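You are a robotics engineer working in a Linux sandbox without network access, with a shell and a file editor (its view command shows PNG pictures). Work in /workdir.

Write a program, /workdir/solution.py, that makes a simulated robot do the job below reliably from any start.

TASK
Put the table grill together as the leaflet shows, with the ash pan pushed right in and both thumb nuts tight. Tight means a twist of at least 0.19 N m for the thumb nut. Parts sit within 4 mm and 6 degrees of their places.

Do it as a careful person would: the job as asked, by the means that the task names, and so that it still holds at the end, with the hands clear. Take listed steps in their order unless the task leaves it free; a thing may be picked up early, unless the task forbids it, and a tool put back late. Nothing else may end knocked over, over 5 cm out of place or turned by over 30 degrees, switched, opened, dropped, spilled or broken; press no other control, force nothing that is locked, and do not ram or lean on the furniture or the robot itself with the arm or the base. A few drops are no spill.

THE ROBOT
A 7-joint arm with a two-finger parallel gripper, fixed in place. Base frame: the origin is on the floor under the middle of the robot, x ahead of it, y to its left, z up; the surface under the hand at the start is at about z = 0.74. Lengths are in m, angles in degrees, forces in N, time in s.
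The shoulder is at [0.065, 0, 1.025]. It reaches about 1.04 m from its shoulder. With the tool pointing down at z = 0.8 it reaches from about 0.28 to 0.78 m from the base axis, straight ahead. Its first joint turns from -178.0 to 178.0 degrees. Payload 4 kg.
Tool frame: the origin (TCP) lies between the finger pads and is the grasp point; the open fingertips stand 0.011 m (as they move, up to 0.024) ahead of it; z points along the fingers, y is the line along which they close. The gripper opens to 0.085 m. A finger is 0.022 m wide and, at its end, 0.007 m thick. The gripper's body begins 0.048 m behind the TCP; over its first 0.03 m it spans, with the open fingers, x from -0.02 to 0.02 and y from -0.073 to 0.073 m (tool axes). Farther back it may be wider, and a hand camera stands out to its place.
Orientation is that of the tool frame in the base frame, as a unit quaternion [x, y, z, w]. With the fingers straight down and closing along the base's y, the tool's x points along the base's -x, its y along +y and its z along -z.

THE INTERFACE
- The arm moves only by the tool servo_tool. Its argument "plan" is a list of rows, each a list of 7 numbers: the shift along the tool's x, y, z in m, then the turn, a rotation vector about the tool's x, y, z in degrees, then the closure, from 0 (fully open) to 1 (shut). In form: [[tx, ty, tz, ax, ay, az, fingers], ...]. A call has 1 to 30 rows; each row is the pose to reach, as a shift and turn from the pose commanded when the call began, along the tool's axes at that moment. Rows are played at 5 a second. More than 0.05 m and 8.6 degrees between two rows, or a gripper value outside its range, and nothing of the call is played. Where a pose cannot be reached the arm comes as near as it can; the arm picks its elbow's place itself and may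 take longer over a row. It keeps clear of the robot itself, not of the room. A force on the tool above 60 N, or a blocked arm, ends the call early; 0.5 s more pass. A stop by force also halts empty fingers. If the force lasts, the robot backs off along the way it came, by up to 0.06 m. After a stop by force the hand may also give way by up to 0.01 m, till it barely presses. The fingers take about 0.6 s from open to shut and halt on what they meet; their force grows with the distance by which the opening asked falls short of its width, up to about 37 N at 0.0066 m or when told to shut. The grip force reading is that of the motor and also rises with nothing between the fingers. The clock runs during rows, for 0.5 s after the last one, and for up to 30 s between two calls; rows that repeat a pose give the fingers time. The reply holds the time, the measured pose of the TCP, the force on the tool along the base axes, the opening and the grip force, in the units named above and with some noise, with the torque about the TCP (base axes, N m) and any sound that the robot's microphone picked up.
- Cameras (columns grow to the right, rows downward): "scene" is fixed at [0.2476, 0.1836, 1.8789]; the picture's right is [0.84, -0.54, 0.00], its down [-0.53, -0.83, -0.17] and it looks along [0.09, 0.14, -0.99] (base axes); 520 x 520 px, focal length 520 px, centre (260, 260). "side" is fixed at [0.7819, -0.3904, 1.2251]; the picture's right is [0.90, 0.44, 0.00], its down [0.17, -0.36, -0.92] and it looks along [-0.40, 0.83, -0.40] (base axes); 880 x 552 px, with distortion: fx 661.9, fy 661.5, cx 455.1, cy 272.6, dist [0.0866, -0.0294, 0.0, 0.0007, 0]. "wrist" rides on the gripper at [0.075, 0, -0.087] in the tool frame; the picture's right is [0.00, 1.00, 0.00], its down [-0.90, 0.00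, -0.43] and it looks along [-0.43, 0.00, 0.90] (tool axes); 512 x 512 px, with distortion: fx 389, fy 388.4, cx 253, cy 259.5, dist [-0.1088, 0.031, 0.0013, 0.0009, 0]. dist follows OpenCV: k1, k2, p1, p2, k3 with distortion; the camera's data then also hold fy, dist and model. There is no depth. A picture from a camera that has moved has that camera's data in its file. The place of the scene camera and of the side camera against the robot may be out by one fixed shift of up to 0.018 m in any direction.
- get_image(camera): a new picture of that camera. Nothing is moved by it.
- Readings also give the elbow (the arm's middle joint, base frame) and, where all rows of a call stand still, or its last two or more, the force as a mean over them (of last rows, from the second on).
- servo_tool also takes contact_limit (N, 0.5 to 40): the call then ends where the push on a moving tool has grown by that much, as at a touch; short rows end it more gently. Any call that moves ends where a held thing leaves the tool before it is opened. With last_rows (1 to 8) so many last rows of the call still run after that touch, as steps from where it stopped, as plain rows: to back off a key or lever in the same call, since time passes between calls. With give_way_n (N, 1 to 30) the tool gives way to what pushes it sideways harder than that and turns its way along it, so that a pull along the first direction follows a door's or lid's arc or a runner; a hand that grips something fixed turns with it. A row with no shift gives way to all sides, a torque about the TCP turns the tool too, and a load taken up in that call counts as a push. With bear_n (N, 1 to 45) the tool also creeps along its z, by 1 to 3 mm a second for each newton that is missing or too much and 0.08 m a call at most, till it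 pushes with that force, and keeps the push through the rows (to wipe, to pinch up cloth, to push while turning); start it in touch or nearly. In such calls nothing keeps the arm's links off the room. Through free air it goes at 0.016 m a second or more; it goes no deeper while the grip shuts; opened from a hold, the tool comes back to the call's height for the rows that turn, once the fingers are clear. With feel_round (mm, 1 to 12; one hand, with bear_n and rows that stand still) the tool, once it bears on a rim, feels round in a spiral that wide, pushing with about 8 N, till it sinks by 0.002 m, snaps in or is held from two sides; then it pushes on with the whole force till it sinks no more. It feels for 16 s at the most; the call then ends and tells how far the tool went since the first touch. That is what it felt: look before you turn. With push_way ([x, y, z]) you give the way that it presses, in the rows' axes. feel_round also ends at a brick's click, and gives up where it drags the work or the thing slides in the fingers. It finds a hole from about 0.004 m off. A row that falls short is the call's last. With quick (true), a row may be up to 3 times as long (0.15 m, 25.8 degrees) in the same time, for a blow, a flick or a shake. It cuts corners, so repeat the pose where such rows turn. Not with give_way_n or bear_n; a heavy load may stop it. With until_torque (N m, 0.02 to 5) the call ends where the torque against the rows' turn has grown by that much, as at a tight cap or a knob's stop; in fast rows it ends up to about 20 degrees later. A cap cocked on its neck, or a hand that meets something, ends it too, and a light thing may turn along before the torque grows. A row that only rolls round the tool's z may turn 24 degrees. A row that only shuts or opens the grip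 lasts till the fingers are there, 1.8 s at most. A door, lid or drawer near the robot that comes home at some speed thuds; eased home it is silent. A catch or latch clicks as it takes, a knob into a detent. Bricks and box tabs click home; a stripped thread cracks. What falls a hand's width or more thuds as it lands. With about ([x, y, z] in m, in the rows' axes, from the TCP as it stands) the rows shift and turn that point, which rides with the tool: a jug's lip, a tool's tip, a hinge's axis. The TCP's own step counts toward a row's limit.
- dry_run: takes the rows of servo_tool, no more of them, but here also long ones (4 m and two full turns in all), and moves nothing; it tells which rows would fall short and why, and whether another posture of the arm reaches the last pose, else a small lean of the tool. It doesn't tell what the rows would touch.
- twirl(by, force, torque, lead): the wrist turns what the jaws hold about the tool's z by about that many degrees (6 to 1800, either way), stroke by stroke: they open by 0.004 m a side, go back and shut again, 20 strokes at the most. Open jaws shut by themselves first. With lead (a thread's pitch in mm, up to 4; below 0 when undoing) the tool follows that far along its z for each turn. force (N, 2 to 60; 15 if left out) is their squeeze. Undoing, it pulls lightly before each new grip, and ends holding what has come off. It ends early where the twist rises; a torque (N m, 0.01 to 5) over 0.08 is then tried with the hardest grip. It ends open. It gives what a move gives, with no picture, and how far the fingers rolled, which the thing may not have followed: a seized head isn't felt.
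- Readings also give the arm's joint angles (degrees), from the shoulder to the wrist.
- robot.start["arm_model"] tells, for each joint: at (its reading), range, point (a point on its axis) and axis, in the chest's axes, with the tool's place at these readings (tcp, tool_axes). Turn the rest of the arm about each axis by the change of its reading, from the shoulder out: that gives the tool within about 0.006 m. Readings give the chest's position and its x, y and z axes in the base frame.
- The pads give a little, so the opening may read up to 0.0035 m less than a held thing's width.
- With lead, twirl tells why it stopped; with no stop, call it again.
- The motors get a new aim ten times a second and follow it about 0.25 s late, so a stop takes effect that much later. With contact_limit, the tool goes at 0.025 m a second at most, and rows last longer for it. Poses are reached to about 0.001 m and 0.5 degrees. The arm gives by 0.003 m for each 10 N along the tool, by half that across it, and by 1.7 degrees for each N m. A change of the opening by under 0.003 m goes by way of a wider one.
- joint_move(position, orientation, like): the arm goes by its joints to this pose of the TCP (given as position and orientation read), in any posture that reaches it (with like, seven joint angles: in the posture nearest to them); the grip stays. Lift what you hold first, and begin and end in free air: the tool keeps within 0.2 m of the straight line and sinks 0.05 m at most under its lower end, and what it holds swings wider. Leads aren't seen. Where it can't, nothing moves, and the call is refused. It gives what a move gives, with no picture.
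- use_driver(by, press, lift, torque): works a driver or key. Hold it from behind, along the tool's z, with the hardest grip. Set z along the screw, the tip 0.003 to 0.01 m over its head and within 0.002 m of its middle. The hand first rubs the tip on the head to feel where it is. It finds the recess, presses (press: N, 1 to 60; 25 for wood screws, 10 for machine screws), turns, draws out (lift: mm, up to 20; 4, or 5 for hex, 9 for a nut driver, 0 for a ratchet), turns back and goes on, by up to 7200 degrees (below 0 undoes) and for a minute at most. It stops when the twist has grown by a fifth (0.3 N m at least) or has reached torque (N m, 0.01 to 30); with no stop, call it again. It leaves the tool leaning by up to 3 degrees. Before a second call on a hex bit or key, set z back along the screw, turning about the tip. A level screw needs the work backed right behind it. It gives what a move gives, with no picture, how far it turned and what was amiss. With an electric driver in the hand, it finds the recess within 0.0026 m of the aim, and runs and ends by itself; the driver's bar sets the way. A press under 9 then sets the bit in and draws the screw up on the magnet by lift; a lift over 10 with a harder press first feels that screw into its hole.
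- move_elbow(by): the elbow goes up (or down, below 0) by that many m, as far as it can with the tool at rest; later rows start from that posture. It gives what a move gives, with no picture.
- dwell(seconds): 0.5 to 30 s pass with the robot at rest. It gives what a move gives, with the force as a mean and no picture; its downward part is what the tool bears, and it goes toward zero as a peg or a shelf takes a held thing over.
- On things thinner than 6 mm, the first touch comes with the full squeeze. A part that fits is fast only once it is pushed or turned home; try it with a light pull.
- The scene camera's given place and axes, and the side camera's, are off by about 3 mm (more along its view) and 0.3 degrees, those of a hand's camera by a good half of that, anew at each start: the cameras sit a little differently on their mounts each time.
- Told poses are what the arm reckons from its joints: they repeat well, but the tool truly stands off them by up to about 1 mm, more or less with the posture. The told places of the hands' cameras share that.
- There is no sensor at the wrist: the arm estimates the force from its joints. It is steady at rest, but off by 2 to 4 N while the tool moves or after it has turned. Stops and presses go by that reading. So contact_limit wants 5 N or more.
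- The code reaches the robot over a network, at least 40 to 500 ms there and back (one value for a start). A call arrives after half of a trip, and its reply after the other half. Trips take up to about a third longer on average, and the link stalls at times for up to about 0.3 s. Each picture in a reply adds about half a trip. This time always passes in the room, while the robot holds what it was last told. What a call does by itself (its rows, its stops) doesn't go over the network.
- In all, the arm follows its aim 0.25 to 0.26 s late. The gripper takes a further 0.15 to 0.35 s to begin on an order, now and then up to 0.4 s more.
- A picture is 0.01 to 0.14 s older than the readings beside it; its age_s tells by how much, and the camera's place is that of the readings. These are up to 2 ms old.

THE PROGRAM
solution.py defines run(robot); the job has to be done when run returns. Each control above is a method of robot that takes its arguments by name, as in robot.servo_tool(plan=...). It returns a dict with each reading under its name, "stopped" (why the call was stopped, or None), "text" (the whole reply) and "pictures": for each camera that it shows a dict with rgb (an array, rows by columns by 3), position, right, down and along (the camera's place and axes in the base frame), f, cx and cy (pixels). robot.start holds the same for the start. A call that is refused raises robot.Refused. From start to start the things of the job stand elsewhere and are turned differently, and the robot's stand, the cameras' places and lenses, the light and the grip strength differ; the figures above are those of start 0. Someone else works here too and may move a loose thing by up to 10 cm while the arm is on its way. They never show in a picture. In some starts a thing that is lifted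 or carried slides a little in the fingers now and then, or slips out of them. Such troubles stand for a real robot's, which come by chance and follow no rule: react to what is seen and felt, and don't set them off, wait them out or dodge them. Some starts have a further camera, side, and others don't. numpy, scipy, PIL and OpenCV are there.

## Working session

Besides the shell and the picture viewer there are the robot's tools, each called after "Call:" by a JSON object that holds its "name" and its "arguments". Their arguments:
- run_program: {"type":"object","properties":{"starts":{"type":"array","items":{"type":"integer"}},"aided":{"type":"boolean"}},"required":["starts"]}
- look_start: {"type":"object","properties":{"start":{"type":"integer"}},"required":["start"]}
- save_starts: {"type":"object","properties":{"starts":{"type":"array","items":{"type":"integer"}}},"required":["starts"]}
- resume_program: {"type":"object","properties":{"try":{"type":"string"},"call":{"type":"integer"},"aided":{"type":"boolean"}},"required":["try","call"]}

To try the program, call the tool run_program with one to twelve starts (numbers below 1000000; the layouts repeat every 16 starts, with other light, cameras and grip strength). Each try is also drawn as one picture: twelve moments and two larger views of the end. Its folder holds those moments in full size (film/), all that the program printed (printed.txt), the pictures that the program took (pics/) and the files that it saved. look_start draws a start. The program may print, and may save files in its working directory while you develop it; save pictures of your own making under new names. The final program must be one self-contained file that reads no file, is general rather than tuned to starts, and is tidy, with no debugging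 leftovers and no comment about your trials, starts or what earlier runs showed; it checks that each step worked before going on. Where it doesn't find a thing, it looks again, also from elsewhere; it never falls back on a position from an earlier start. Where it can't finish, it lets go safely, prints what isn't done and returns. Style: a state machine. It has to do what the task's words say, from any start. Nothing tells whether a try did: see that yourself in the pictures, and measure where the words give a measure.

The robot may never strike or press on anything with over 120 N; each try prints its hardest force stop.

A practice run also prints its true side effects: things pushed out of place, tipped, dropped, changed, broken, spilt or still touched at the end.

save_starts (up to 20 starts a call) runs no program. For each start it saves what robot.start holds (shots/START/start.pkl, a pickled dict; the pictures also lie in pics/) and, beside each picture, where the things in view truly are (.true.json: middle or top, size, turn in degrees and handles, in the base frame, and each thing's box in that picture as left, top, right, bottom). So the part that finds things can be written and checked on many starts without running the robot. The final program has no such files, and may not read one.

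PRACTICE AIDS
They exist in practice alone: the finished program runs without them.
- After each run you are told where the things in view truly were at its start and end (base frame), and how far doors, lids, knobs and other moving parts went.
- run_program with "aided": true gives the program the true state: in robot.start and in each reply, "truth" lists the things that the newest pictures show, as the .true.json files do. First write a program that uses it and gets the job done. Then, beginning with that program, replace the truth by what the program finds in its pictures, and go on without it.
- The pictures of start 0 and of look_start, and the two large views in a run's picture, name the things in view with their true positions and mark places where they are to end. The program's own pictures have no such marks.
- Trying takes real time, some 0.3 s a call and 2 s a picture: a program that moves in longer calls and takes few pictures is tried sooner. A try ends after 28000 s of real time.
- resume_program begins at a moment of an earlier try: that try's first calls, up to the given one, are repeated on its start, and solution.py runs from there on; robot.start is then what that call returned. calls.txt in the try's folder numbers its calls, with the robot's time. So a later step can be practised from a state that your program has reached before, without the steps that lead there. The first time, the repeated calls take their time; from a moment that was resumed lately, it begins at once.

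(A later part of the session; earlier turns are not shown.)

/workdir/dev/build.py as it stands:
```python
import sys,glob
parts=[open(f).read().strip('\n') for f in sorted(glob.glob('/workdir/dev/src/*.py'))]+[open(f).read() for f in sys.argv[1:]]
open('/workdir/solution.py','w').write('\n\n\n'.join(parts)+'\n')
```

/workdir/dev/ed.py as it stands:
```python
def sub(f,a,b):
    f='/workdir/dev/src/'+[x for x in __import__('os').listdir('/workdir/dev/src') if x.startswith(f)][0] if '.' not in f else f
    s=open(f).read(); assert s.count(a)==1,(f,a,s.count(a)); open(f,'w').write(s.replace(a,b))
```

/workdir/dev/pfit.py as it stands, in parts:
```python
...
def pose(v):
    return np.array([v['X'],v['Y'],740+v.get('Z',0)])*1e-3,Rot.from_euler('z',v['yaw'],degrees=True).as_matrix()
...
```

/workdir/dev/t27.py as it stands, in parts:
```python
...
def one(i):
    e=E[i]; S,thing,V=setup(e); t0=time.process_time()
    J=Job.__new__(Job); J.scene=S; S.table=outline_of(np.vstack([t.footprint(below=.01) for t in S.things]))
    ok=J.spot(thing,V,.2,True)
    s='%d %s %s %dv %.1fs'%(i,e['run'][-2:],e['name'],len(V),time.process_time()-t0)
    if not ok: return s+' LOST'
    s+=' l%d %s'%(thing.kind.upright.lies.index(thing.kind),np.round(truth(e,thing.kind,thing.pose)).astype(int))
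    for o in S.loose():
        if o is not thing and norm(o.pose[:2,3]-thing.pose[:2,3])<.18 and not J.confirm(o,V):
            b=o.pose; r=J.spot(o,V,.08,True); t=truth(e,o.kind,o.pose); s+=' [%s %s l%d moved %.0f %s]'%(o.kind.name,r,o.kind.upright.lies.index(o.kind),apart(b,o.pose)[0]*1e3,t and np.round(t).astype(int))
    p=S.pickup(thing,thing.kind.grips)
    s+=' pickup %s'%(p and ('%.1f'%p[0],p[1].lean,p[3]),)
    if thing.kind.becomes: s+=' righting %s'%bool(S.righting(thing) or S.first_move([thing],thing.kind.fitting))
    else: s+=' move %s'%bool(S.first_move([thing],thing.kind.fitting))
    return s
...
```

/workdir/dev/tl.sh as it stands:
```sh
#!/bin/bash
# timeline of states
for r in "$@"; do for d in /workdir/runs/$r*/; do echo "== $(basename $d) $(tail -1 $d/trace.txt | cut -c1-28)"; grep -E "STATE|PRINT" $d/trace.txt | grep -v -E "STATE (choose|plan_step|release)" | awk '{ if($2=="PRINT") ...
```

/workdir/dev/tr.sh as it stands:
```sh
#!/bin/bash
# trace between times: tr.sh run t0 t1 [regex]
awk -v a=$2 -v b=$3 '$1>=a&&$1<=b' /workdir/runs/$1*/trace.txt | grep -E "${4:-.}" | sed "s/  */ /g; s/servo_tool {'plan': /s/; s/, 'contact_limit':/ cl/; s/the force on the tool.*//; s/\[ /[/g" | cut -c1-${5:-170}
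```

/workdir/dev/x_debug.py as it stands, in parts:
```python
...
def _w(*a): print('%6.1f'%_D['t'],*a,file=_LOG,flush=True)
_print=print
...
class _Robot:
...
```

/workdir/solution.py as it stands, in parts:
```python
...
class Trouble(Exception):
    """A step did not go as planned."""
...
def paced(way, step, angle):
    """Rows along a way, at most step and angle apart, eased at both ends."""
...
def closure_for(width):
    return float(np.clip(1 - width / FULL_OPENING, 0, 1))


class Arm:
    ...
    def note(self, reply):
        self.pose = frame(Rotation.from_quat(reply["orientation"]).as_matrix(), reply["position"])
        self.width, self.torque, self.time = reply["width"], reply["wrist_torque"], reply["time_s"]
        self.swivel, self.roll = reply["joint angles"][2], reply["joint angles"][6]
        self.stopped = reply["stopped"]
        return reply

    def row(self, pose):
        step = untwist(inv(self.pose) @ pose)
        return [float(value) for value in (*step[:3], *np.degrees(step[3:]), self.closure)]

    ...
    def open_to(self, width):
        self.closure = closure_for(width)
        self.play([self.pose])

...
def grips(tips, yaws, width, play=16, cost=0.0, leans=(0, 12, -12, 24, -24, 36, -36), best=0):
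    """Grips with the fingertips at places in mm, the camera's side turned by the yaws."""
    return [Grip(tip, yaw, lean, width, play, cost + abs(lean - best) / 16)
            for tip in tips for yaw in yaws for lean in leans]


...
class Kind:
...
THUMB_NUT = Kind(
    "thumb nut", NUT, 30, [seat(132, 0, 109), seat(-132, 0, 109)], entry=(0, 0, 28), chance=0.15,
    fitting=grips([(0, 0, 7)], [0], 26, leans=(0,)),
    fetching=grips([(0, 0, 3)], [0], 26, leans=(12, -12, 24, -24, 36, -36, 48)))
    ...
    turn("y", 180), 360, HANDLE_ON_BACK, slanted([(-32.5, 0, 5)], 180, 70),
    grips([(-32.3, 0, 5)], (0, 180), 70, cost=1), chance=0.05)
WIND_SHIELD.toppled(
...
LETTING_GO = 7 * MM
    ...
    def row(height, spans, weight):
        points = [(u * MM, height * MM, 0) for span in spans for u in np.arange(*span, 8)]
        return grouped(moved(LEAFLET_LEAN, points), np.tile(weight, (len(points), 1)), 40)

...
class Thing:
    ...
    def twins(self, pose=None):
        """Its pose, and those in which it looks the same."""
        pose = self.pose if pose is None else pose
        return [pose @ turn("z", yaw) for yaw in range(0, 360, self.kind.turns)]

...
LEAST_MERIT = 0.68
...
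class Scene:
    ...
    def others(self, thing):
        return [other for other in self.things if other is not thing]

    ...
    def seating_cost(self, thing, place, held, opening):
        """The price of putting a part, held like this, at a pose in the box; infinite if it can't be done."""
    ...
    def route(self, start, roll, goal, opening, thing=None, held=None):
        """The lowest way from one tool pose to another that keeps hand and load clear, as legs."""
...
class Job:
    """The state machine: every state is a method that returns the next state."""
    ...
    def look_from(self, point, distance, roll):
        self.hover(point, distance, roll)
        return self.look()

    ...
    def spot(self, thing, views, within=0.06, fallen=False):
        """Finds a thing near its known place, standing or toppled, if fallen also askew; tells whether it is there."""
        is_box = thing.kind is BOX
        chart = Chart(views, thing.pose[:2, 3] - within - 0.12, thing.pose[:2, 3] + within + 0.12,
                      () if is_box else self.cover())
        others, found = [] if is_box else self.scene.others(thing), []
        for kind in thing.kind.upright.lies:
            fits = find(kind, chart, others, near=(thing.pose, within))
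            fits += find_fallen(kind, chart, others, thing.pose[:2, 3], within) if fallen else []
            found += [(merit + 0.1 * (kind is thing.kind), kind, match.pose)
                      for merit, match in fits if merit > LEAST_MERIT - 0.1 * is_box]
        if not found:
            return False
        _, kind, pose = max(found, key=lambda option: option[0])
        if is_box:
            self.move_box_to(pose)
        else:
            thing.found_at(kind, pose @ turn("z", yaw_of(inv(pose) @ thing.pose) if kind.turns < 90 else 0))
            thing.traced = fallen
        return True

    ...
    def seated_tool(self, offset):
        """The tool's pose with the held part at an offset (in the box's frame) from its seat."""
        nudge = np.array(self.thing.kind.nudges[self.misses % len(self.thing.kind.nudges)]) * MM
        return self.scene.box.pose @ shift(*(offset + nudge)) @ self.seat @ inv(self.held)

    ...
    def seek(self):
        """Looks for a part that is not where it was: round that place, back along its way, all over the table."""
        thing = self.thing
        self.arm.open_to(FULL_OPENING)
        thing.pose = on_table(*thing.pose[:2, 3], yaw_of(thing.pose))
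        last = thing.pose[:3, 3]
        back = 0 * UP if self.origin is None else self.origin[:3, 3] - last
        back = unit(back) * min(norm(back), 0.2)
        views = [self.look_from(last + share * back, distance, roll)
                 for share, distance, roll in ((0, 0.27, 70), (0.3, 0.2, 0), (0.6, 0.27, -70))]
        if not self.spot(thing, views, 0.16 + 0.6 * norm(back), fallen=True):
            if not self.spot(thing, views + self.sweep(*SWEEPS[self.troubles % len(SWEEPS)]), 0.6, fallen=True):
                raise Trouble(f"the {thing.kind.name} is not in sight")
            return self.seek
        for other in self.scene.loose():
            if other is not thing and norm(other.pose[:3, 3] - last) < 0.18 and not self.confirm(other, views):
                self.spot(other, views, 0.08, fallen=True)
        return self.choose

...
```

View /tmp/m0.png

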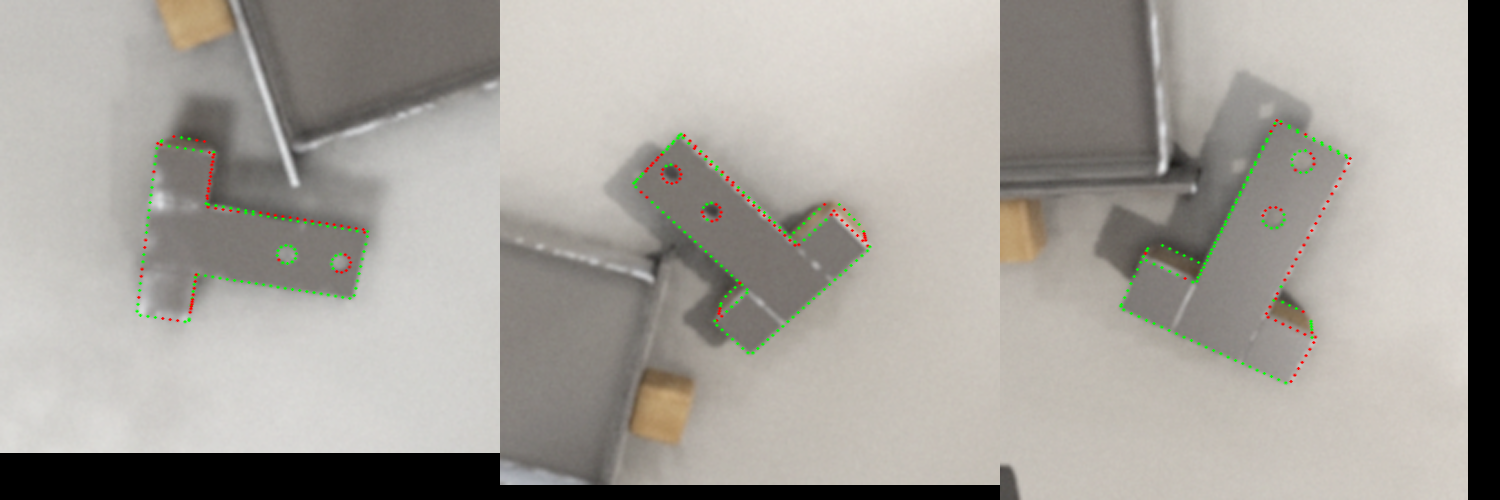

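```bash
cd /workdir/dev; cat > /tmp/e.py <<'E'
from ed import *
sub('e_','''    grips([(-32.3, 0, 5)], (0, 180), 70, cost=1), chance=0.05)''','''    grips([(-32.3, 0, 5)], (0, 180), 70, cost=1))''')
sub('g_','''        others, found = [] if is_box else self.scene.others(thing), []
''','''        others, found = [] if is_box else self.scene.others(thing), []
        least = LEAST_MERIT - 0.1 * is_box - 0.03 * fallen * min(self.troubles, 3)
''')
sub('g_','''            found += [(merit + 0.1 * (kind is thing.kind), kind, match.pose)
                      for merit, match in fits if merit > LEAST_MERIT - 0.1 * is_box]
''','''            found += [(merit + 0.1 * (kind is thing.kind), kind, match.pose) for merit, match in fits if merit > least]
''')
sub('g_','''        views = [self.look_from(last + share * back, distance, roll)
''','''        views = [self.look_from(last + share * back, distance, roll + 35 * (self.troubles % 3 - 1))
''')
E
PYTHONPATH=. python3 /tmp/e.py; sed -i 's/J=Job.__new__(Job); J.scene=S;/J=Job.__new__(Job); J.scene=S; J.troubles=1;/' t27.py
cat > x_exp2.py <<'E'
import random
class Exp(Job):
    def __init__(s,robot):
        super().__init__(robot); s.rng=random.Random(int(robot.start['position'][0]*1e6)); s.asked=set()
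    def line_up(s):
        arm,k=s.arm,s.thing.kind
        first=s.tasks[0] not in s.asked; s.asked.add(s.tasks[0])
        if not first or s.rng.random()>0.45: return Job.line_up(s)
        cost,s.seat=min(((s.scene.seating_cost(s.thing,p,s.held,s.grip.width+LETTING_GO),p) for p in s.thing.twins(k.seats[s.place])),key=lambda o:o[0])
        if cost==np.inf: return Job.line_up(s)
        rows=[p for w in s.scene.route(arm.pose,arm.roll,s.seated_tool(k.entry),arm.width,s.thing,s.held) for p in paced(w,.03,6)]
        n=min(s.rng.randint(6,12),len(rows)-3); plan=[arm.row(p) for p in rows[:n+1]]
        for r in plan[n-1:]: r[6]=closure_for(arm.width+.012)
        arm.closure=plan[-1][6]; arm.note(s.robot.servo_tool(plan=plan)); arm.open_to(0)
        _w('PRINT','DROP',k.name,n,arm.pose[:3,3])
        raise Trouble('dropped '+k.name)
    def start_nut(s):
        s.thing.kind=THUMB_NUT; return Job.start_nut(s)
def run(robot):
    t=time.time(); job=Exp(_Robot(robot)); _D['job']=job
    try: job.run()
    except Exception: _w(traceback.format_exc()); _print(traceback.format_exc()[-900:])
    _w('END real %.0f cpu %.0f'%(time.time()-t,time.process_time()))
    pickle.dump(dict(views=_D['views'],matches=_D['matches'],things=[(t.kind.name,t.pose,t.seated) for t in job.scene.things]),open('dbg.pkl','wb'))
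LONGEST_TIME=2100
MOST_TROUBLES=4
E
timeout 200 python3 t27.py 148; cp -r src src_022; python3 build.py x_debug.py x_exp2.py; python3 -c "import ast;ast.parse(open('/workdir/solution.py').read())"
```

```text
148 63 handle 3v 12.6s l2 [  1 180 180   0] pickup ('1.1', 0, 0) righting True
```

Call:
{"name": "run_program", "arguments": {"starts": [80,86,87,88,89,90,91,94], "aided": true}}

```text
start 80: the program ran to its end; ended at 631 s after 291 calls; force stops 0; side effects: none; picture: runs/022_start80/film.png
truly, at the start (base frame, m): grill fire box middle [0.439, 0.482, 0.801], turned -57.0 degrees; ash pan middle [0.621, 0.26, 0.754], turned 125.0 degrees; coal grate middle [0.156, 0.596, 0.753], turned -46.0 degrees; cooking grid middle [0.21, 0.745, 0.754], turned -36.0 degrees; wind shield middle [0.738, 0.431, 0.787], turned 121.0 degrees; fire brick middle [0.015, 0.653, 0.763], turned 148.0 degrees; grill handle middle [0.085, 0.501, 0.752], turned 117.0 degrees; fire brick middle [0.42, 0.148, 0.763], turned -72.0 degrees; grill handle middle [0.526, 0.104, 0.752], turned -79.0 degrees; thumb nut middle [0.318, 0.319, 0.748], turned -144.0 degrees; thumb nut middle [0.442, 0.25, 0.748], turned -138.0 degrees
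truly, at the end (base frame, m): grill fire box middle [0.439, 0.482, 0.801], turned -57.0 degrees; ash pan middle [0.42, 0.47, 0.776], turned -57.0 degrees; coal grate middle [0.22, 0.484, 0.753], turned -65.0 degrees; cooking grid middle [0.21, 0.745, 0.754], turned -36.0 degrees; wind shield middle [0.738, 0.431, 0.787], turned 121.0 degrees; fire brick middle [0.388, 0.553, 0.813], turned 123.0 degrees; grill handle middle [0.085, 0.501, 0.752], turned 117.0 degrees; fire brick middle [0.483, 0.407, 0.813], turned -56.0 degrees; grill handle middle [0.526, 0.104, 0.752], turned -79.0 degrees; thumb nut middle [0.318, 0.319, 0.748], turned -144.0 degrees; thumb nut middle [0.442, 0.25, 0.748], turned -138.0 degrees; table grill leaflet middle [0.439, 0.834, 0.873], turned -39.0 degrees
line_up: dropped ash pan
line_up: dropped fire brick
line_up: dropped coal grate
fetch: the fingers did not close on the part
fetch: the fingers did not close on the part
fetch: the fingers did not close on the part
fetch: the fingers did not close on the part
Not done: coal grate, handle, handle, thumb nut, thumb nut, wind shield, cooking grid

start 86: the program ran to its end; ended at 1262 s after 519 calls; force stops 0; side effects: grill brick1 was dropped, not set down; grill brick0 was dropped, not set down; grill grate was dropped, not set down; picture: runs/022_start86/film.png
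truly, at the start (base frame, m): grill fire box middle [0.553, 0.115, 0.801], turned -77.0 degrees; ash pan middle [0.572, -0.167, 0.754], turned -96.0 degrees; coal grate middle [0.491, 0.399, 0.753], turned -96.0 degrees; cooking grid middle [0.63, 0.512, 0.754], turned 90.0 degrees; wind shield middle [0.775, -0.038, 0.787], turned 70.0 degrees; fire brick middle [0.485, 0.556, 0.763], turned -70.0 degrees; grill handle middle [0.369, 0.496, 0.752], turned -101.0 degrees; fire brick middle [0.394, -0.229, 0.763], turned -54.0 degrees; grill handle middle [0.372, 0.055, 0.752], turned 47.0 degrees; thumb nut middle [0.394, 0.148, 0.748], turned -96.0 degrees; thumb nut middle [0.349, -0.063, 0.748], turned 82.0 degrees
truly, at the end (base frame, m): grill fire box middle [0.582, 0.112, 0.801], turned -117.0 degrees; ash pan middle [0.561, 0.122, 0.776], turned -117.0 degrees; coal grate middle [0.578, 0.114, 0.803], turned -117.0 degrees; cooking grid middle [0.63, 0.512, 0.754], turned 90.0 degrees; wind shield middle [0.775, -0.038, 0.787], turned 70.0 degrees; fire brick middle [0.618, 0.192, 0.813], turned -117.0 degrees; grill handle middle [0.512, -0.015, 0.857], turned -117.0 degrees; fire brick middle [0.539, 0.037, 0.813], turned -117.0 degrees; grill handle middle [0.644, 0.245, 0.86], turned 63.0 degrees; thumb nut middle [0.518, -0.003, 0.857], turned -87.0 degrees; thumb nut middle [0.468, -0.006, 0.748], turned 101.0 degrees; table grill leaflet middle [0.857, 0.389, 0.873], turned -90.0 degrees
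line_up: dropped fire brick
line_up: dropped fire brick
line_up: dropped coal grate
line_up: dropped handle
set_aside: the arm was stopped: stopped in row 24: the held thing left the tool; the commanded pose is now the measured one
line_up: dropped thumb nut
plan_step: the thumb nut is out of reach
plan_step: the thumb nut is out of reach
plan_step: the thumb nut is out of reach
plan_step: the thumb nut is out of reach
Not done: thumb nut, wind shield, cooking grid

start 87: the program ran to its end; ended at 685 s after 275 calls; force stops 0; side effects: grill grate was dropped, not set down; grill brick0 was dropped, not set down; grill handle1 was dropped, not set down; picture: runs/022_start87/film.png
truly, at the start (base frame, m): grill fire box middle [0.446, 0.437, 0.801], turned 47.0 degrees; ash pan middle [0.627, 0.288, 0.754], turned 40.0 degrees; coal grate middle [0.156, 0.619, 0.753], turned -64.0 degrees; cooking grid middle [0.253, 0.784, 0.754], turned -30.0 degrees; wind shield middle [0.788, 0.409, 0.787], turned -51.0 degrees; fire brick middle [0.02, 0.703, 0.763], turned -174.0 degrees; grill handle middle [0.252, 0.432, 0.752], turned 46.0 degrees; fire brick middle [0.754, 0.18, 0.763], turned -160.0 degrees; grill handle middle [0.566, 0.148, 0.752], turned -36.0 degrees; thumb nut middle [0.377, 0.518, 0.748], turned -112.0 degrees; thumb nut middle [0.445, 0.284, 0.748], turned -81.0 degrees
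truly, at the end (base frame, m): grill fire box middle [0.388, 0.376, 0.801], turned 27.0 degrees; ash pan middle [0.399, 0.356, 0.776], turned 27.0 degrees; coal grate middle [0.391, 0.373, 0.803], turned 27.0 degrees; cooking grid middle [0.253, 0.784, 0.754], turned -30.0 degrees; wind shield middle [0.788, 0.409, 0.787], turned -51.0 degrees; fire brick middle [0.468, 0.41, 0.813], turned -153.0 degrees; grill handle middle [0.252, 0.432, 0.752], turned 46.0 degrees; fire brick middle [0.313, 0.334, 0.813], turned 27.0 degrees; grill handle middle [0.481, 0.275, 0.761], turned -14.0 degrees; thumb nut middle [0.377, 0.518, 0.748], turned -112.0 degrees; thumb nut middle [0.435, 0.299, 0.748], turned -90.0 degrees
line_up: dropped ash pan
line_up: dropped fire brick
line_up: dropped coal grate
line_up: dropped handle
plan_righting: the thumb nut has toppled out of reach
plan_righting: the thumb nut has toppled out of reach
seek: the thumb nut is not in sight
plan_righting: the thumb nut has toppled out of reach
Not done: handle, handle, thumb nut, thumb nut, wind shield, cooking grid

start 88: the program ran to its end; ended at 1124 s after 460 calls; force stops 0; side effects: grill brick0 was dropped, not set down; grill handle0 was dropped, not set down; grill grate was dropped, not set down; picture: runs/022_start88/film.png
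truly, at the start (base frame, m): grill fire box middle [0.493, 0.441, 0.801], turned 132.0 degrees; ash pan middle [0.479, 0.194, 0.754], turned -49.0 degrees; coal grate middle [0.118, 0.461, 0.753], turned 107.0 degrees; cooking grid middle [0.273, 0.649, 0.754], turned -58.0 degrees; wind shield middle [0.728, 0.175, 0.787], turned -4.0 degrees; fire brick middle [0.118, 0.639, 0.763], turned -140.0 degrees; grill handle middle [0.384, 0.307, 0.752], turned 21.0 degrees; fire brick middle [0.517, 0.0, 0.763], turned -46.0 degrees; grill handle middle [0.431, 0.037, 0.752], turned 139.0 degrees; thumb nut middle [0.218, 0.342, 0.748], turned -3.0 degrees; thumb nut middle [0.276, 0.285, 0.748], turned 36.0 degrees
truly, at the end (base frame, m): grill fire box middle [0.431, 0.42, 0.801], turned -11.0 degrees; ash pan middle [0.426, 0.398, 0.776], turned -11.0 degrees; coal grate middle [0.43, 0.416, 0.803], turned 170.0 degrees; cooking grid middle [0.273, 0.649, 0.754], turned -58.0 degrees; wind shield middle [0.728, 0.175, 0.787], turned -4.0 degrees; fire brick middle [0.345, 0.431, 0.813], turned -10.0 degrees; grill handle middle [0.286, 0.444, 0.861], turned 169.0 degrees; fire brick middle [0.515, 0.401, 0.813], turned -11.0 degrees; grill handle middle [0.572, 0.389, 0.857], turned -10.0 degrees; thumb nut middle [0.305, 0.385, 0.748], turned 7.0 degrees; thumb nut middle [0.56, 0.391, 0.857], turned 62.0 degrees; table grill leaflet middle [0.529, 0.703, 0.873], turned -45.0 degrees
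line_up: dropped ash pan
line_up: dropped fire brick
line_up: dropped coal grate
line_up: dropped handle
line_up: dropped thumb nut
plan_step: the thumb nut is out of reach
plan_step: the thumb nut is out of reach
plan_step: the thumb nut is out of reach
plan_step: the thumb nut is out of reach
plan_step: the thumb nut is out of reach
Not done: thumb nut, wind shield, cooking grid

start 89: the program ran to its end; ended at 728 s after 323 calls; force stops 0; side effects: none; picture: runs/022_start89/film.png
truly, at the start (base frame, m): grill fire box middle [0.488, 0.428, 0.801], turned -40.0 degrees; ash pan middle [0.688, 0.132, 0.754], turned 140.0 degrees; coal grate middle [0.024, 0.594, 0.753], turned -57.0 degrees; cooking grid middle [0.259, 0.639, 0.754], turned 162.0 degrees; wind shield middle [0.727, 0.247, 0.787], turned -45.0 degrees; fire brick middle [0.252, 0.342, 0.763], turned 134.0 degrees; grill handle middle [0.403, 0.295, 0.752], turned -51.0 degrees; fire brick middle [0.741, 0.384, 0.763], turned -89.0 degrees; grill handle middle [0.538, 0.096, 0.752], turned 142.0 degrees; thumb nut middle [0.23, 0.475, 0.748], turned 163.0 degrees; thumb nut middle [0.506, 0.208, 0.748], turned -101.0 degrees
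truly, at the end (base frame, m): grill fire box middle [0.488, 0.366, 0.801], turned -20.0 degrees; ash pan middle [0.48, 0.345, 0.776], turned -20.0 degrees; coal grate middle [0.486, 0.362, 0.803], turned -20.0 degrees; cooking grid middle [0.259, 0.639, 0.754], turned 162.0 degrees; wind shield middle [0.727, 0.247, 0.787], turned -45.0 degrees; fire brick middle [0.568, 0.333, 0.813], turned 160.0 degrees; grill handle middle [0.623, 0.31, 0.857], turned -20.0 degrees; fire brick middle [0.404, 0.39, 0.813], turned -20.0 degrees; grill handle middle [0.349, 0.413, 0.861], turned 159.0 degrees; thumb nut middle [0.23, 0.475, 0.748], turned 163.0 degrees; thumb nut middle [0.554, 0.264, 0.753], turned -147.0 degrees
line_up: dropped coal grate
line_up: dropped thumb nut
seek: the thumb nut is not in sight
plan_righting: the thumb nut has toppled out of reach
plan_righting: the thumb nut has toppled out of reach
plan_step: the thumb nut is out of reach
Not done: thumb nut, thumb nut, wind shield, cooking grid

start 90: the program ran to its end; ended at 1499 s after 520 calls; force stops 0; side effects: none; picture: runs/022_start90/film.png
truly, at the start (base frame, m): grill fire box middle [0.586, 0.41, 0.801], turned 35.0 degrees; ash pan middle [0.63, 0.133, 0.754], turned -36.0 degrees; coal grate middle [0.234, 0.521, 0.753], turned -66.0 degrees; cooking grid middle [0.366, 0.629, 0.754], turned -30.0 degrees; wind shield middle [0.845, 0.298, 0.787], turned -123.0 degrees; fire brick middle [0.36, 0.408, 0.763], turned 138.0 degrees; grill handle middle [0.074, 0.635, 0.752], turned 66.0 degrees; fire brick middle [0.743, -0.025, 0.763], turned 141.0 degrees; grill handle middle [0.385, 0.266, 0.752], turned 45.0 degrees; thumb nut middle [0.299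, 0.332, 0.748], turned -127.0 degrees; thumb nut middle [0.428, 0.146, 0.748], turned 70.0 degrees
truly, at the end (base frame, m): grill fire box middle [0.529, 0.378, 0.801], turned -35.0 degrees; ash pan middle [0.517, 0.359, 0.776], turned -35.0 degrees; coal grate middle [0.527, 0.375, 0.803], turned -35.0 degrees; cooking grid middle [0.527, 0.373, 0.85], turned -35.0 degrees; wind shield middle [0.553, 0.412, 0.862], turned -35.0 degrees; fire brick middle [0.598, 0.324, 0.813], turned 145.0 degrees; grill handle middle [0.407, 0.457, 0.857], turned 146.0 degrees; fire brick middle [0.455, 0.423, 0.813], turned 145.0 degrees; grill handle middle [0.645, 0.291, 0.857], turned -35.0 degrees; thumb nut middle [0.635, 0.299, 0.857], turned -135.0 degrees; thumb nut middle [0.418, 0.449, 0.857], turned 173.0 degrees; table grill leaflet middle [0.498, 0.789, 0.873], turned -47.0 degrees
line_up: dropped ash pan
line_up: dropped handle
fetch: the arm was stopped: stopped in row 6: the held thing left the tool; the commanded pose is now the measured one
line_up: dropped thumb nut
fetch: the thumb nut is not in the fingers
The grill is put together.

start 91: the program ran to its end; ended at 1374 s after 493 calls; force stops 0; side effects: none; picture: runs/022_start91/film.png
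truly, at the start (base frame, m): grill fire box middle [0.406, 0.499, 0.801], turned 123.0 degrees; ash pan middle [0.545, 0.246, 0.754], turned -53.0 degrees; coal grate middle [0.12, 0.643, 0.753], turned -45.0 degrees; cooking grid middle [0.129, 0.821, 0.754], turned 134.0 degrees; wind shield middle [0.753, 0.431, 0.787], turned -41.0 degrees; fire brick middle [0.005, 0.582, 0.763], turned 175.0 degrees; grill handle middle [0.113, 0.392, 0.752], turned -23.0 degrees; fire brick middle [0.717, 0.154, 0.763], turned -154.0 degrees; grill handle middle [0.351, 0.279, 0.752], turned 160.0 degrees; thumb nut middle [0.184, 0.444, 0.748], turned -52.0 degrees; thumb nut middle [0.277, 0.43, 0.748], turned -73.0 degrees
truly, at the end (base frame, m): grill fire box middle [0.376, 0.382, 0.801], turned 83.0 degrees; ash pan middle [0.399, 0.379, 0.776], turned 83.0 degrees; coal grate middle [0.381, 0.382, 0.803], turned -97.0 degrees; cooking grid middle [0.38, 0.383, 0.85], turned -97.0 degrees; wind shield middle [0.334, 0.387, 0.862], turned 84.0 degrees; fire brick middle [0.391, 0.468, 0.813], turned 84.0 degrees; grill handle middle [0.397, 0.525, 0.857], turned 83.0 degrees; fire brick middle [0.371, 0.295, 0.813], turned -97.0 degrees; grill handle middle [0.364, 0.237, 0.857], turned -97.0 degrees; thumb nut middle [0.396, 0.513, 0.857], turned -47.0 degrees; thumb nut middle [0.365, 0.25, 0.857], turned -110.0 degrees
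line_up: dropped ash pan
fetch: the arm was stopped: stopped in row 6: the held thing left the tool; the commanded pose is now the measured one
fetch: the cooking grid is not in the fingers
fetch: the cooking grid is not in the fingers
The grill is put together.

start 94: the program ran to its end; ended at 1311 s after 463 calls; force stops 0; side effects: grill grate was dropped, not set down; grill brick0 was dropped, not set down; grill handle0 was dropped, not set down; picture: runs/022_start94/film.png
truly, at the start (base frame, m): grill fire box middle [0.359, 0.35, 0.801], turned 49.0 degrees; ash pan middle [0.547, 0.175, 0.754], turned -48.0 degrees; coal grate middle [0.081, 0.495, 0.753], turned -67.0 degrees; cooking grid middle [0.322, 0.633, 0.754], turned 125.0 degrees; wind shield middle [0.696, 0.402, 0.787], turned -163.0 degrees; fire brick middle [0.214, 0.509, 0.763], turned -131.0 degrees; grill handle middle [0.052, 0.709, 0.752], turned -33.0 degrees; fire brick middle [0.734, 0.182, 0.763], turned 165.0 degrees; grill handle middle [0.478, 0.028, 0.752], turned -66.0 degrees; thumb nut middle [0.2, 0.438, 0.748], turned 86.0 degrees; thumb nut middle [0.369, 0.189, 0.748], turned 109.0 degrees
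truly, at the end (base frame, m): grill fire box middle [0.358, 0.35, 0.801], turned 49.0 degrees; ash pan middle [0.376, 0.335, 0.776], turned 49.0 degrees; coal grate middle [0.362, 0.347, 0.803], turned 49.0 degrees; cooking grid middle [0.362, 0.347, 0.85], turned -131.0 degrees; wind shield middle [0.326, 0.377, 0.862], turned 49.0 degrees; fire brick middle [0.418, 0.413, 0.813], turned -131.0 degrees; grill handle middle [0.267, 0.237, 0.857], turned -131.0 degrees; fire brick middle [0.304, 0.282, 0.813], turned -131.0 degrees; grill handle middle [0.457, 0.456, 0.857], turned 49.0 degrees; thumb nut middle [0.448, 0.447, 0.857], turned 95.0 degrees; thumb nut middle [0.275, 0.247, 0.857], turned 36.0 degrees; table grill leaflet middle [0.458, 0.769, 0.873], turned -45.0 degrees
line_up: dropped fire brick
line_up: dropped coal grate
line_up: dropped handle
line_up: dropped thumb nut
set_aside: the arm was stopped: stopped in row 26: the held thing left the tool; the commanded pose is now the measured one
The grill is put together.
```

```bash
cd /workdir/dev; ./tl.sh 022_start80 | cut -c1-500 | tail -14; ./tr.sh 022_start80 470 640 "match|PRINT|stopped| s1}|view" 230 | head -50
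```

```text
  !!446.4  DROP coal grate 12 [0.33 0.54 0.92]

  !!446.4  line_up: dropped coal grate
446:recover 449:seek 466:fetch 
  !!491.9  fetch: the fingers did not close on the part
491:recover 495:seek 511:fetch 
  !!538.6  fetch: the fingers did not close on the part
538:recover 541:seek 558:fetch 
  !!584.7  fetch: the fingers did not close on the part
584:recover 587:seek 606:fetch 
  !!627.8  fetch: the fingers did not close on the part
627:give_up 
  !!627.8  Not done: coal grate, handle, handle, thumb nut, thumb nut, wind shield, cooking grid

 483.0 view 52 TRUE coal grate [0.22, 0.484, 0.753] -65.0 180 [0.74, 0.766] mine [218.8 483.1 771.6]
 483.0 match 207 grate v [52] q0.67 n577 d [0.31 0.05 -0.43 0.18 0.01 -0.05] at [218.66 483.35 758.4 114.56]
 491.9 PRINT fetch: the fingers did not close on the part
 502.7 view 53 TRUE coal grate [0.22, 0.484, 0.753] -65.0 180 [0.74, 0.766] mine [218.7 483.3 753. ]
 505.8 view 54 TRUE coal grate [0.22, 0.484, 0.753] -65.0 180 [0.74, 0.766] mine [218.7 483.3 753. ]
 511.1 view 55 TRUE coal grate [0.22, 0.484, 0.753] -65.0 180 [0.74, 0.766] mine [218.7 483.3 753. ]
 511.1 match 208 grate v [54, 53, 55] q0.28 n1780 merit 0.75 d [1.63 -3.94 -0. -0. -0. 0.26] at [221.6 486.43 740. 114.26]
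 511.1 match 209 grate v [54, 53, 55] q0.68 n1780 FALLEN merit 0.97 tilt 0 d [-0.08 0.37 -1.16 1.7 -0.57 0.12] at [218.92 483.23 758.09 114.51]
 511.1 match 210 handle v [53, 54, 55] q0.69 n541 d [0.19 -0.03 -0.03 0.06 0.07 0.41] at [83.48 499.84 739.99 116.98]
 529.6 view 56 TRUE coal grate [0.22, 0.484, 0.753] -65.0 180 [0.74, 0.766] mine [218.9 483.2 770.9]
 529.6 match 211 grate v [56] q0.68 n563 d [0.13 0.07 -0.02 -0.09 0.04 -0.01] at [218.8 483.32 758.07 114.5 ]
 538.6 PRINT fetch: the fingers did not close on the part
 547.9 view 57 TRUE coal grate [0.22, 0.484, 0.753] -65.0 180 [0.74, 0.766] mine [218.8 483.3 753. ]
 552.5 view 58 TRUE coal grate [0.22, 0.484, 0.753] -65.0 180 [0.74, 0.766] mine [218.8 483.3 753. ]
 558.9 view 59 TRUE coal grate [0.22, 0.484, 0.753] -65.0 180 [0.74, 0.766] mine [218.8 483.3 753. ]
 558.9 match 212 grate v [58, 57, 59] q0.34 n1816 merit 0.79 d [-0.01 5.87 0. -0. -0. -0.05] at [215.44 482.88 740. 114.57]
 558.9 match 213 grate v [58, 57, 59] q0.71 n1816 FALLEN merit 1.01 tilt 0 d [-0.22 0.43 -0.58 0. 0.01 0.11] at [218.89 483.39 758.43 114.59]
 558.9 match 214 handle v [57, 58, 59] q0.63 n520 d [0.07 0.21 0.12 0.06 -0.05 -0.22] at [83.27 499.8 740.11 116.76]
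 576.8 view 60 TRUE coal grate [0.22, 0.484, 0.753] -65.0 180 [0.74, 0.766] mine [218.9 483.4 771.3]
 576.8 match 215 grate v [60] q0.69 n578 d [-0.02 -0.05 -0.18 0.16 0.1 -0.01] at [218.95 483.4 758.25 114.58]
 584.7 PRINT fetch: the fingers did not close on the part
 596.1 view 61 TRUE coal grate [0.22, 0.484, 0.753] -65.0 180 [0.74, 0.766] mine [218.9 483.4 753. ]
 600.1 view 62 TRUE coal grate [0.22, 0.484, 0.753] -65.0 180 [0.74, 0.766] mine [218.9 483.4 753. ]
 606.8 view 63 TRUE coal grate [0.22, 0.484, 0.753] -65.0 180 [0.74, 0.766] mine [218.9 483.4 753. ]
 606.8 match 216 grate v [62, 61, 63] q0.31 n1791 merit 0.77 d [0.97 -2.11 0. 0. 0. 1.89] at [220.48 485.15 740. 115.89]
 606.8 match 217 grate v [62, 61, 63] q0.65 n1812 FALLEN merit 0.96 tilt 0 d [-0.16 0.44 0.94 0.82 0.98 0.28] at [219.1 483.38 758.47 114.51]
 606.8 match 218 handle v [61, 62, 63] q0.67 n542 d [-0.16 -0.03 -0.02 0.05 -0. 0.06] at [83.37 499.68 740.08 116.82]
 621.9 view 64 TRUE coal grate [0.22, 0.484, 0.753] -65.0 180 [0.74, 0.766] mine [219.1 483.4 771.3]
 621.9 match 219 grate v [64] q0.69 n560 d [-0.15 0.28 -0.32 -0.19 0.11 0.05] at [218.91 483.13 758.15 114.55]
 627.8 PRINT fetch: the fingers did not close on the part
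 627.8 PRINT Not done: coal grate, handle, handle, thumb nut, thumb nut, wind shield, cooking grid
```

```bash
cd /workdir/dev; for s in 86 87 88 89 90 91 94; do ./tl.sh 022_start$s | sed -e 's/[0-9]*:\(line_up\|lower_in\|inspect\|arrange\|review\|start_nut\|slide_in\|recover\) //g' | cut -c1-260; done
```

```text
== 022_start86 1262.3 END real 1777 cpu 206
[None] 0:survey 21:calibrate 56:take_stock 113:slide_box [box] [pan] 156:fetch 200:back_out [brick] 223:fetch 
  !!245.2  DROP fire brick 6 [ 0.4 -0.22 0.94]

  !!245.2  line_up: dropped fire brick
248:seek 259:fetch 305:fetch 
  !!328.9  DROP fire brick 7 [0.5 0.52 0.94]

  !!328.9  line_up: dropped fire brick
331:seek 344:plan_righting 344:fetch 369:set_aside 378:plan_righting 378:fetch 386:seek 401:plan_righting 401:fetch 428:set_aside 440:plan_righting 440:fetch 462:set_aside 482:fetch [grate] 519:fetch 
  !!539.4  DROP coal grate 9 [0.53 0.32 0.92]

  !!539.4  line_up: dropped coal grate
542:seek 557:fetch [handle] 601:fetch 639:fetch 
  !!665.6  DROP handle 12 [0.55 0.17 0.93]

  !!665.6  line_up: dropped handle
669:seek 686:plan_righting 686:fetch 709:set_aside 719:plan_righting 719:fetch 739:set_aside 
  !!744.9  set_aside: the arm was stopped: stopped in row 24: the held thing left the tool; the commanded pose is now the measured one
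748:seek 761:plan_righting 761:fetch 790:set_aside 803:plan_righting 803:fetch 827:set_aside 841:fetch [nut] 886:fetch 912:tighten [handle] [nut] 1119:fetch 
  !!1143.1  DROP thumb nut 12 [0.48 0. 0.94]

  !!1143.1  line_up: dropped thumb nut
1146:seek [handle] 
  !!1169.2  plan_step: the thumb nut is out of reach
[nut] 1171:seek [handle] 
  !!1201.0  plan_step: the thumb nut is out of reach
[nut] 1203:seek [handle] 
  !!1229.7  plan_step: the thumb nut is out of reach
[nut] 1232:seek [handle] 
  !!1258.9  plan_step: the thumb nut is out of reach
[nut] 1258:give_up 
  !!1258.9  Not done: thumb nut, wind shield, cooking grid

== 022_start87  685.2 END real 1041 cpu 165
[None] 0:survey 21:calibrate 59:take_stock 59:slide_box [box] [pan] 125:fetch 
  !!156.2  DROP ash pan 12 [0.49 0.19 0.9 ]

  !!156.2  line_up: dropped ash pan
159:seek 177:fetch 201:set_aside 216:fetch [brick] 261:fetch 
  !!291.2  DROP fire brick 7 [0.06 0.68 0.94]

  !!291.2  line_up: dropped fire brick
294:seek 308:fetch 367:fetch [grate] 412:fetch 
  !!440.7  DROP coal grate 8 [0.2 0.59 0.92]

  !!440.7  line_up: dropped coal grate
444:seek 459:fetch [handle] 510:fetch 
  !!533.7  DROP handle 11 [0.6 0.28 0.93]

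  !!533.7  line_up: dropped handle
537:seek 549:plan_righting 
  !!549.6  plan_righting: the thumb nut has toppled out of reach
[nut] 569:seek 586:plan_righting 
  !!586.1  plan_righting: the thumb nut has toppled out of reach
595:seek 
  !!642.9  seek: the thumb nut is not in sight
657:seek 672:plan_righting 
  !!672.7  plan_righting: the thumb nut has toppled out of reach
672:give_up 
  !!672.7  Not done: handle, handle, thumb nut, thumb nut, wind shield, cooking grid

== 022_start88 1123.7 END real 1642 cpu 182
[None] 0:survey 16:calibrate 48:take_stock [handle] 48:fetch 100:set_aside 113:slide_box [box] [pan] 169:fetch 190:set_aside 199:fetch 
  !!225.6  DROP ash pan 11 [0.39 0.21 0.88]

  !!225.6  line_up: dropped ash pan
228:seek 246:fetch [brick] 293:fetch 329:fetch 
  !!348.9  DROP fire brick 9 [0.2 0.59 0.94]

  !!348.9  line_up: dropped fire brick
351:seek 362:plan_righting 362:fetch 385:set_aside 396:plan_righting 396:fetch 409:set_aside 421:plan_righting 421:fetch 444:set_aside 459:fetch [grate] 491:fetch 
  !!513.6  DROP coal grate 8 [0.18 0.47 0.92]

  !!513.6  line_up: dropped coal grate
516:seek 531:fetch [handle] 570:fetch 608:fetch 626:set_aside 638:fetch 
  !!656.2  DROP handle 6 [0.16 0.48 0.92]

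  !!656.2  line_up: dropped handle
659:seek 672:fetch [nut] 719:fetch 
  !!744.5  DROP thumb nut 10 [0.31 0.38 0.94]

  !!744.5  line_up: dropped thumb nut
747:seek [handle] [nut] 779:fetch 808:tighten [handle] 
  !!1015.0  plan_step: the thumb nut is out of reach
[nut] 1017:seek [handle] 
  !!1042.5  plan_step: the thumb nut is out of reach
[nut] 1045:seek [handle] 
  !!1069.3  plan_step: the thumb nut is out of reach
[nut] 1071:seek [handle] 
  !!1093.8  plan_step: the thumb nut is out of reach
[nut] 1096:seek [handle] 
  !!1120.3  plan_step: the thumb nut is out of reach
[nut] 1120:give_up 
  !!1120.3  Not done: thumb nut, wind shield, cooking grid

== 022_start89  727.6 END real 1097 cpu 162
[None] 0:survey 18:calibrate 52:take_stock [handle] 52:fetch 104:set_aside 116:slide_box [box] [pan] 150:fetch 169:set_aside 186:fetch [brick] 230:fetch 269:fetch 287:set_aside 299:fetch [grate] 337:fetch 
  !!362.1  DROP coal grate 12 [0.2 0.57 0.92]

  !!362.1  line_up: dropped coal grate
365:seek 380:fetch [handle] 424:fetch 461:fetch [nut] 506:fetch 
  !!533.7  DROP thumb nut 11 [0.55 0.25 0.94]

  !!533.7  line_up: dropped thumb nut
537:seek 
  !!576.7  seek: the thumb nut is not in sight
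590:seek 604:plan_righting 
  !!604.4  plan_righting: the thumb nut has toppled out of reach
612:seek 625:plan_righting 
  !!625.6  plan_righting: the thumb nut has toppled out of reach
635:seek 681:seek [handle] 
  !!721.4  plan_step: the thumb nut is out of reach
[nut] 721:give_up 
  !!721.4  Not done: thumb nut, thumb nut, wind shield, cooking grid

== 022_start90 1498.5 END real 2238 cpu 167
[None] 0:survey 18:calibrate 52:take_stock [handle] 52:fetch 107:set_aside 121:slide_box [box] [pan] 160:fetch 
  !!187.5  DROP ash pan 12 [0.44 0.2 0.9 ]

  !!187.5  line_up: dropped ash pan
190:seek 211:fetch 233:set_aside 249:fetch 299:back_out [brick] 327:fetch 369:fetch [grate] 407:fetch [handle] 451:fetch 
  !!472.8  DROP handle 7 [0.55 0.2 0.93]

  !!472.8  line_up: dropped handle
476:seek 490:fetch 542:fetch [nut] 597:fetch 
  !!614.4  fetch: the arm was stopped: stopped in row 6: the held thing left the tool; the commanded pose is now the measured one
617:seek [handle] [nut] 648:fetch 678:tighten [handle] [nut] 889:fetch 
  !!911.5  DROP thumb nut 8 [0.44 0.19 0.94]

  !!911.5  line_up: dropped thumb nut
914:seek 927:plan_righting 927:fetch 955:set_aside 968:plan_righting 968:fetch 989:set_aside [handle] [nut] 1014:fetch 
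  !!1032.4  fetch: the thumb nut is not in the fingers
1036:seek 1053:plan_righting 1053:fetch 1081:set_aside 1093:plan_righting 1093:fetch 1110:set_aside [handle] [nut] 1136:fetch 1169:tighten [shield] 1371:fetch 1389:set_aside 1404:fetch [grid] 1443:fetch [shield] 1495:finish 
  !!1498.5  The grill is put together.

== 022_start91 1374.4 END real 2073 cpu 155
[None] 0:survey 19:calibrate 52:take_stock [handle] 52:fetch 100:set_aside 116:slide_box [box] [pan] 155:fetch 
  !!183.8  DROP ash pan 12 [0.52 0.25 0.93]

  !!183.8  line_up: dropped ash pan
187:seek 208:fetch 245:back_out 250:back_out 251:seek_box [brick] 292:fetch 330:fetch [grate] 369:fetch [handle] 406:fetch 445:back_out 453:back_out 461:back_out 474:fetch 496:set_aside 508:fetch [nut] 564:fetch 
  !!584.7  fetch: the arm was stopped: stopped in row 6: the held thing left the tool; the commanded pose is now the measured one
588:seek [handle] [nut] 618:fetch 650:tighten [handle] [nut] 861:fetch 878:set_aside [handle] [nut] 895:fetch 921:tighten [shield] 1124:fetch 1144:set_aside 1155:fetch [grid] 1205:fetch 
  !!1226.6  fetch: the cooking grid is not in the fingers
1230:seek 1244:fetch 1266:set_aside 1279:fetch 
  !!1294.8  fetch: the cooking grid is not in the fingers
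1298:seek 1316:fetch [shield] 1371:finish 
  !!1374.4  The grill is put together.

== 022_start94 1310.5 END real 1941 cpu 152
[None] 0:survey 20:calibrate 53:take_stock [pan] 53:fetch [brick] 131:fetch 
  !!154.9  DROP fire brick 6 [0.23 0.51 0.95]

  !!154.9  line_up: dropped fire brick
157:seek 168:fetch 210:fetch [grate] 249:fetch 
  !!271.8  DROP coal grate 10 [0.15 0.48 0.92]

  !!271.8  line_up: dropped coal grate
274:seek 289:fetch [handle] 335:fetch 369:back_out 375:back_out 384:back_out 390:back_out 398:back_out 409:fetch 
  !!435.4  DROP handle 12 [0.19 0.55 0.93]

  !!435.4  line_up: dropped handle
438:seek 449:fetch [nut] 499:fetch 526:tighten [handle] [nut] 734:fetch 
  !!754.0  DROP thumb nut 7 [0.36 0.2 0.94]

  !!754.0  line_up: dropped thumb nut
757:seek 769:plan_righting 769:fetch 793:set_aside 806:plan_righting 806:fetch 827:set_aside 
  !!837.1  set_aside: the arm was stopped: stopped in row 26: the held thing left the tool; the commanded pose is now the measured one
840:seek 855:plan_righting 855:fetch 882:set_aside 892:plan_righting 892:fetch 907:set_aside [handle] [nut] 929:fetch 961:back_out 968:tighten [shield] 1220:fetch [grid] 1262:fetch [shield] 1307:finish 
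  !!1310.5  The grill is put together.
```

```bash
cd /workdir/dev; ./tr.sh 022_start94 352 409 "STATE|stopped|view|match.* handle" 190 | awk '/match/{n++; if(n>2) next} !/match/{n=0} {print}' | head -70
```

```text
 352.2 view 43 TRUE grill handle [0.477, 0.029, 0.789] -66.0 0 [0.777, 0.802] mine [486.5 23.9 789.1]
 352.2 match 170 handle v [43] q0.65 n137 d [0.41 -0.51 0.15 0.08 0.03 -0.13] at [476.99 28.79 776.92 -65.85]
 352.2 match 171 handle v [43] q0.53 n145 d [0.93 0.02 -0.99 0.65 1.52 0.04] at [478.07 28.85 778.38 -66.02]
 352.2 STATE line_up handle place 0 grip (0, 22)
 360.1 view 44 TRUE grill handle [0.457, 0.459, 0.874] 50.0 3 [0.86, 0.888] mine [465.5 464.9 886. ]
 360.1 match 178 handle v [44] q0.17 n153 d [0. 0.03 0.04 -0.03 -0.01 0.01] at [458.05 458.75 873.84 49.45]
 360.1 match 179 handle v [44] q0.42 n147 d [3.17 -0.52 5.15 -0.27 0.33 -0.07] at [455.3 460.52 868.62 49.53]
 362.7 view 45 TRUE grill handle [0.457, 0.457, 0.881] 49.0 3 [0.866, 0.896] mine [464.5 463.9 884. ]
 362.7 match 187 handle v [45] q0.53 n153 d [0.06 -0.33 0.06 0.04 0. 0.04] at [456.49 456.89 872.02 48.83]
 362.7 match 188 handle v [45] q0.54 n153 d [-0. -0.29 0.47 0.29 -0.19 0.1 ] at [456.54 456.78 871.76 48.76]
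 366.2 STATE lower_in handle place 0 grip (0, 22)
 369.8 #170 s13 cl 6.0} p [478.7 480.1 888.8] F [1.4 0.9 0.9] T0.02 w22.0 g37 q [-14 53 75 84] | stopped in row 13: 
 369.8 STATE back_out handle place 0 grip (0, 22)
 371.4 STATE line_up handle place 0 grip (0, 22)
 371.4 view 46 TRUE grill handle [0.456, 0.456, 0.881] 49.0 3 [0.866, 0.896] mine [463.8 463.3 884. ]
 371.4 match 196 handle v [46] q0.55 n153 d [0.12 -0.09 0.04 0. -0.01 0.05] at [455.9 456.63 872.13 48.77]
 371.4 match 197 handle v [46] q0.54 n153 d [0.27 -0.08 0.13 0.08 -0.45 0.07] at [455.9 456.6 872.07 48.76]
 371.4 STATE lower_in handle place 0 grip (0, 22)
 375.5 #173 s13 cl 6.0} p [478.7 480.2 888.9] F [-1.2 0. 1.5] T0.19 w22.0 g37 q [-15 54 74 84] | stopped in row 13: 
 375.5 STATE back_out handle place 0 grip (0, 22)
 377.1 STATE line_up handle place 0 grip (0, 22)
 377.1 view 47 TRUE grill handle [0.457, 0.456, 0.881] 50.0 3 [0.866, 0.896] mine [464.7 463.3 884.6]
 377.1 match 205 handle v [47] q0.53 n153 d [0.02 -0.33 0.09 0.03 -0.08 -0.07] at [456.66 456.16 872.48 49.31]
 377.1 match 206 handle v [47] q0.56 n153 d [-0.32 -0.31 0.51 0.26 -0.33 0.04] at [456.91 455.86 872.19 49.2 ]
 380.8 STATE lower_in handle place 0 grip (0, 22)
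 384.5 #179 s14 cl 6.0} p [479. 480.8 888.7] F [0.4 0.5 1.6] T0.17 w22.0 g36 q [-15 53 74 84] | stopped in row 14: 
 384.5 STATE back_out handle place 0 grip (0, 22)
 386.1 STATE line_up handle place 0 grip (0, 22)
 386.1 view 48 TRUE grill handle [0.457, 0.458, 0.882] 50.0 3 [0.867, 0.896] mine [465.1 464.2 884.4]
 386.1 match 214 handle v [48] q0.55 n153 d [0.12 -0.03 0.03 0.04 0.01 -0.02] at [457.31 457.64 872.36 49.11]
 386.1 match 215 handle v [48] q0.59 n153 d [0.79 0.02 0.31 0.27 -0.73 -0.2 ] at [457.08 457.78 872.19 49.28]
 388.7 STATE lower_in handle place 0 grip (0, 22)
 390.7 #184 s13 cl 6.0} p [477.2 479.2 905. ] F [-0.8 0. 1. ] T0.11 w22.0 g37 q [-15 53 76 84] | stopped in row 7: 
 390.7 STATE back_out handle place 0 grip (0, 22)
 391.7 STATE line_up handle place 0 grip (0, 22)
 391.7 view 49 TRUE grill handle [0.456, 0.456, 0.882] 49.0 3 [0.867, 0.896] mine [463.9 462.8 884.4]
 391.7 match 223 handle v [49] q0.53 n153 d [-0.02 -0.13 0.08 -0.03 -0.04 0.05] at [455.91 455.81 872.27 48.7 ]
 391.7 match 224 handle v [49] q0.60 n153 d [0.55 -0.05 0.6 0.31 -0.78 -0.12] at [455.75 455.88 871.92 48.85]
 395.3 STATE lower_in handle place 0 grip (0, 22)
 398.6 STATE back_out handle place 0 grip (0, 22)
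 400.2 STATE line_up handle place 0 grip (0, 22)
 400.2 view 50 TRUE grill handle [0.456, 0.457, 0.879] 50.0 3 [0.865, 0.893] mine [463.8 463.9 881.9]
 400.2 match 232 handle v [50] q0.60 n153 d [0.06 -0.12 0.03 0.1 0.01 -0.04] at [455.76 457.01 870.03 49.26]
 400.2 match 233 handle v [50] q0.66 n155 d [0.54 0.04 0.7 0.62 -0.01 -0.39] at [455.52 457.15 869.65 49.61]
 401.5 STATE lower_in handle place 0 grip (0, 22)
 404.9 view 51 TRUE grill handle [0.457, 0.456, 0.858] 49.0 1 [0.844, 0.871] mine [464.7 463.7 859.7]
 404.9 match 235 handle v [51] q0.59 n152 d [-0.15 -0.28 0.02 0.14 -0.04 -0.2 ] at [456.84 456.44 847.69 49.09]
 404.9 match 236 handle v [51] q0.72 n152 d [-0.5 -0.32 0.97 0.63 0.16 -0.18] at [456.89 456.11 847.02 49.08]
 404.9 STATE release handle place 0 grip (0, 22)
 408.2 STATE inspect handle place 0 grip (0, 22)
```

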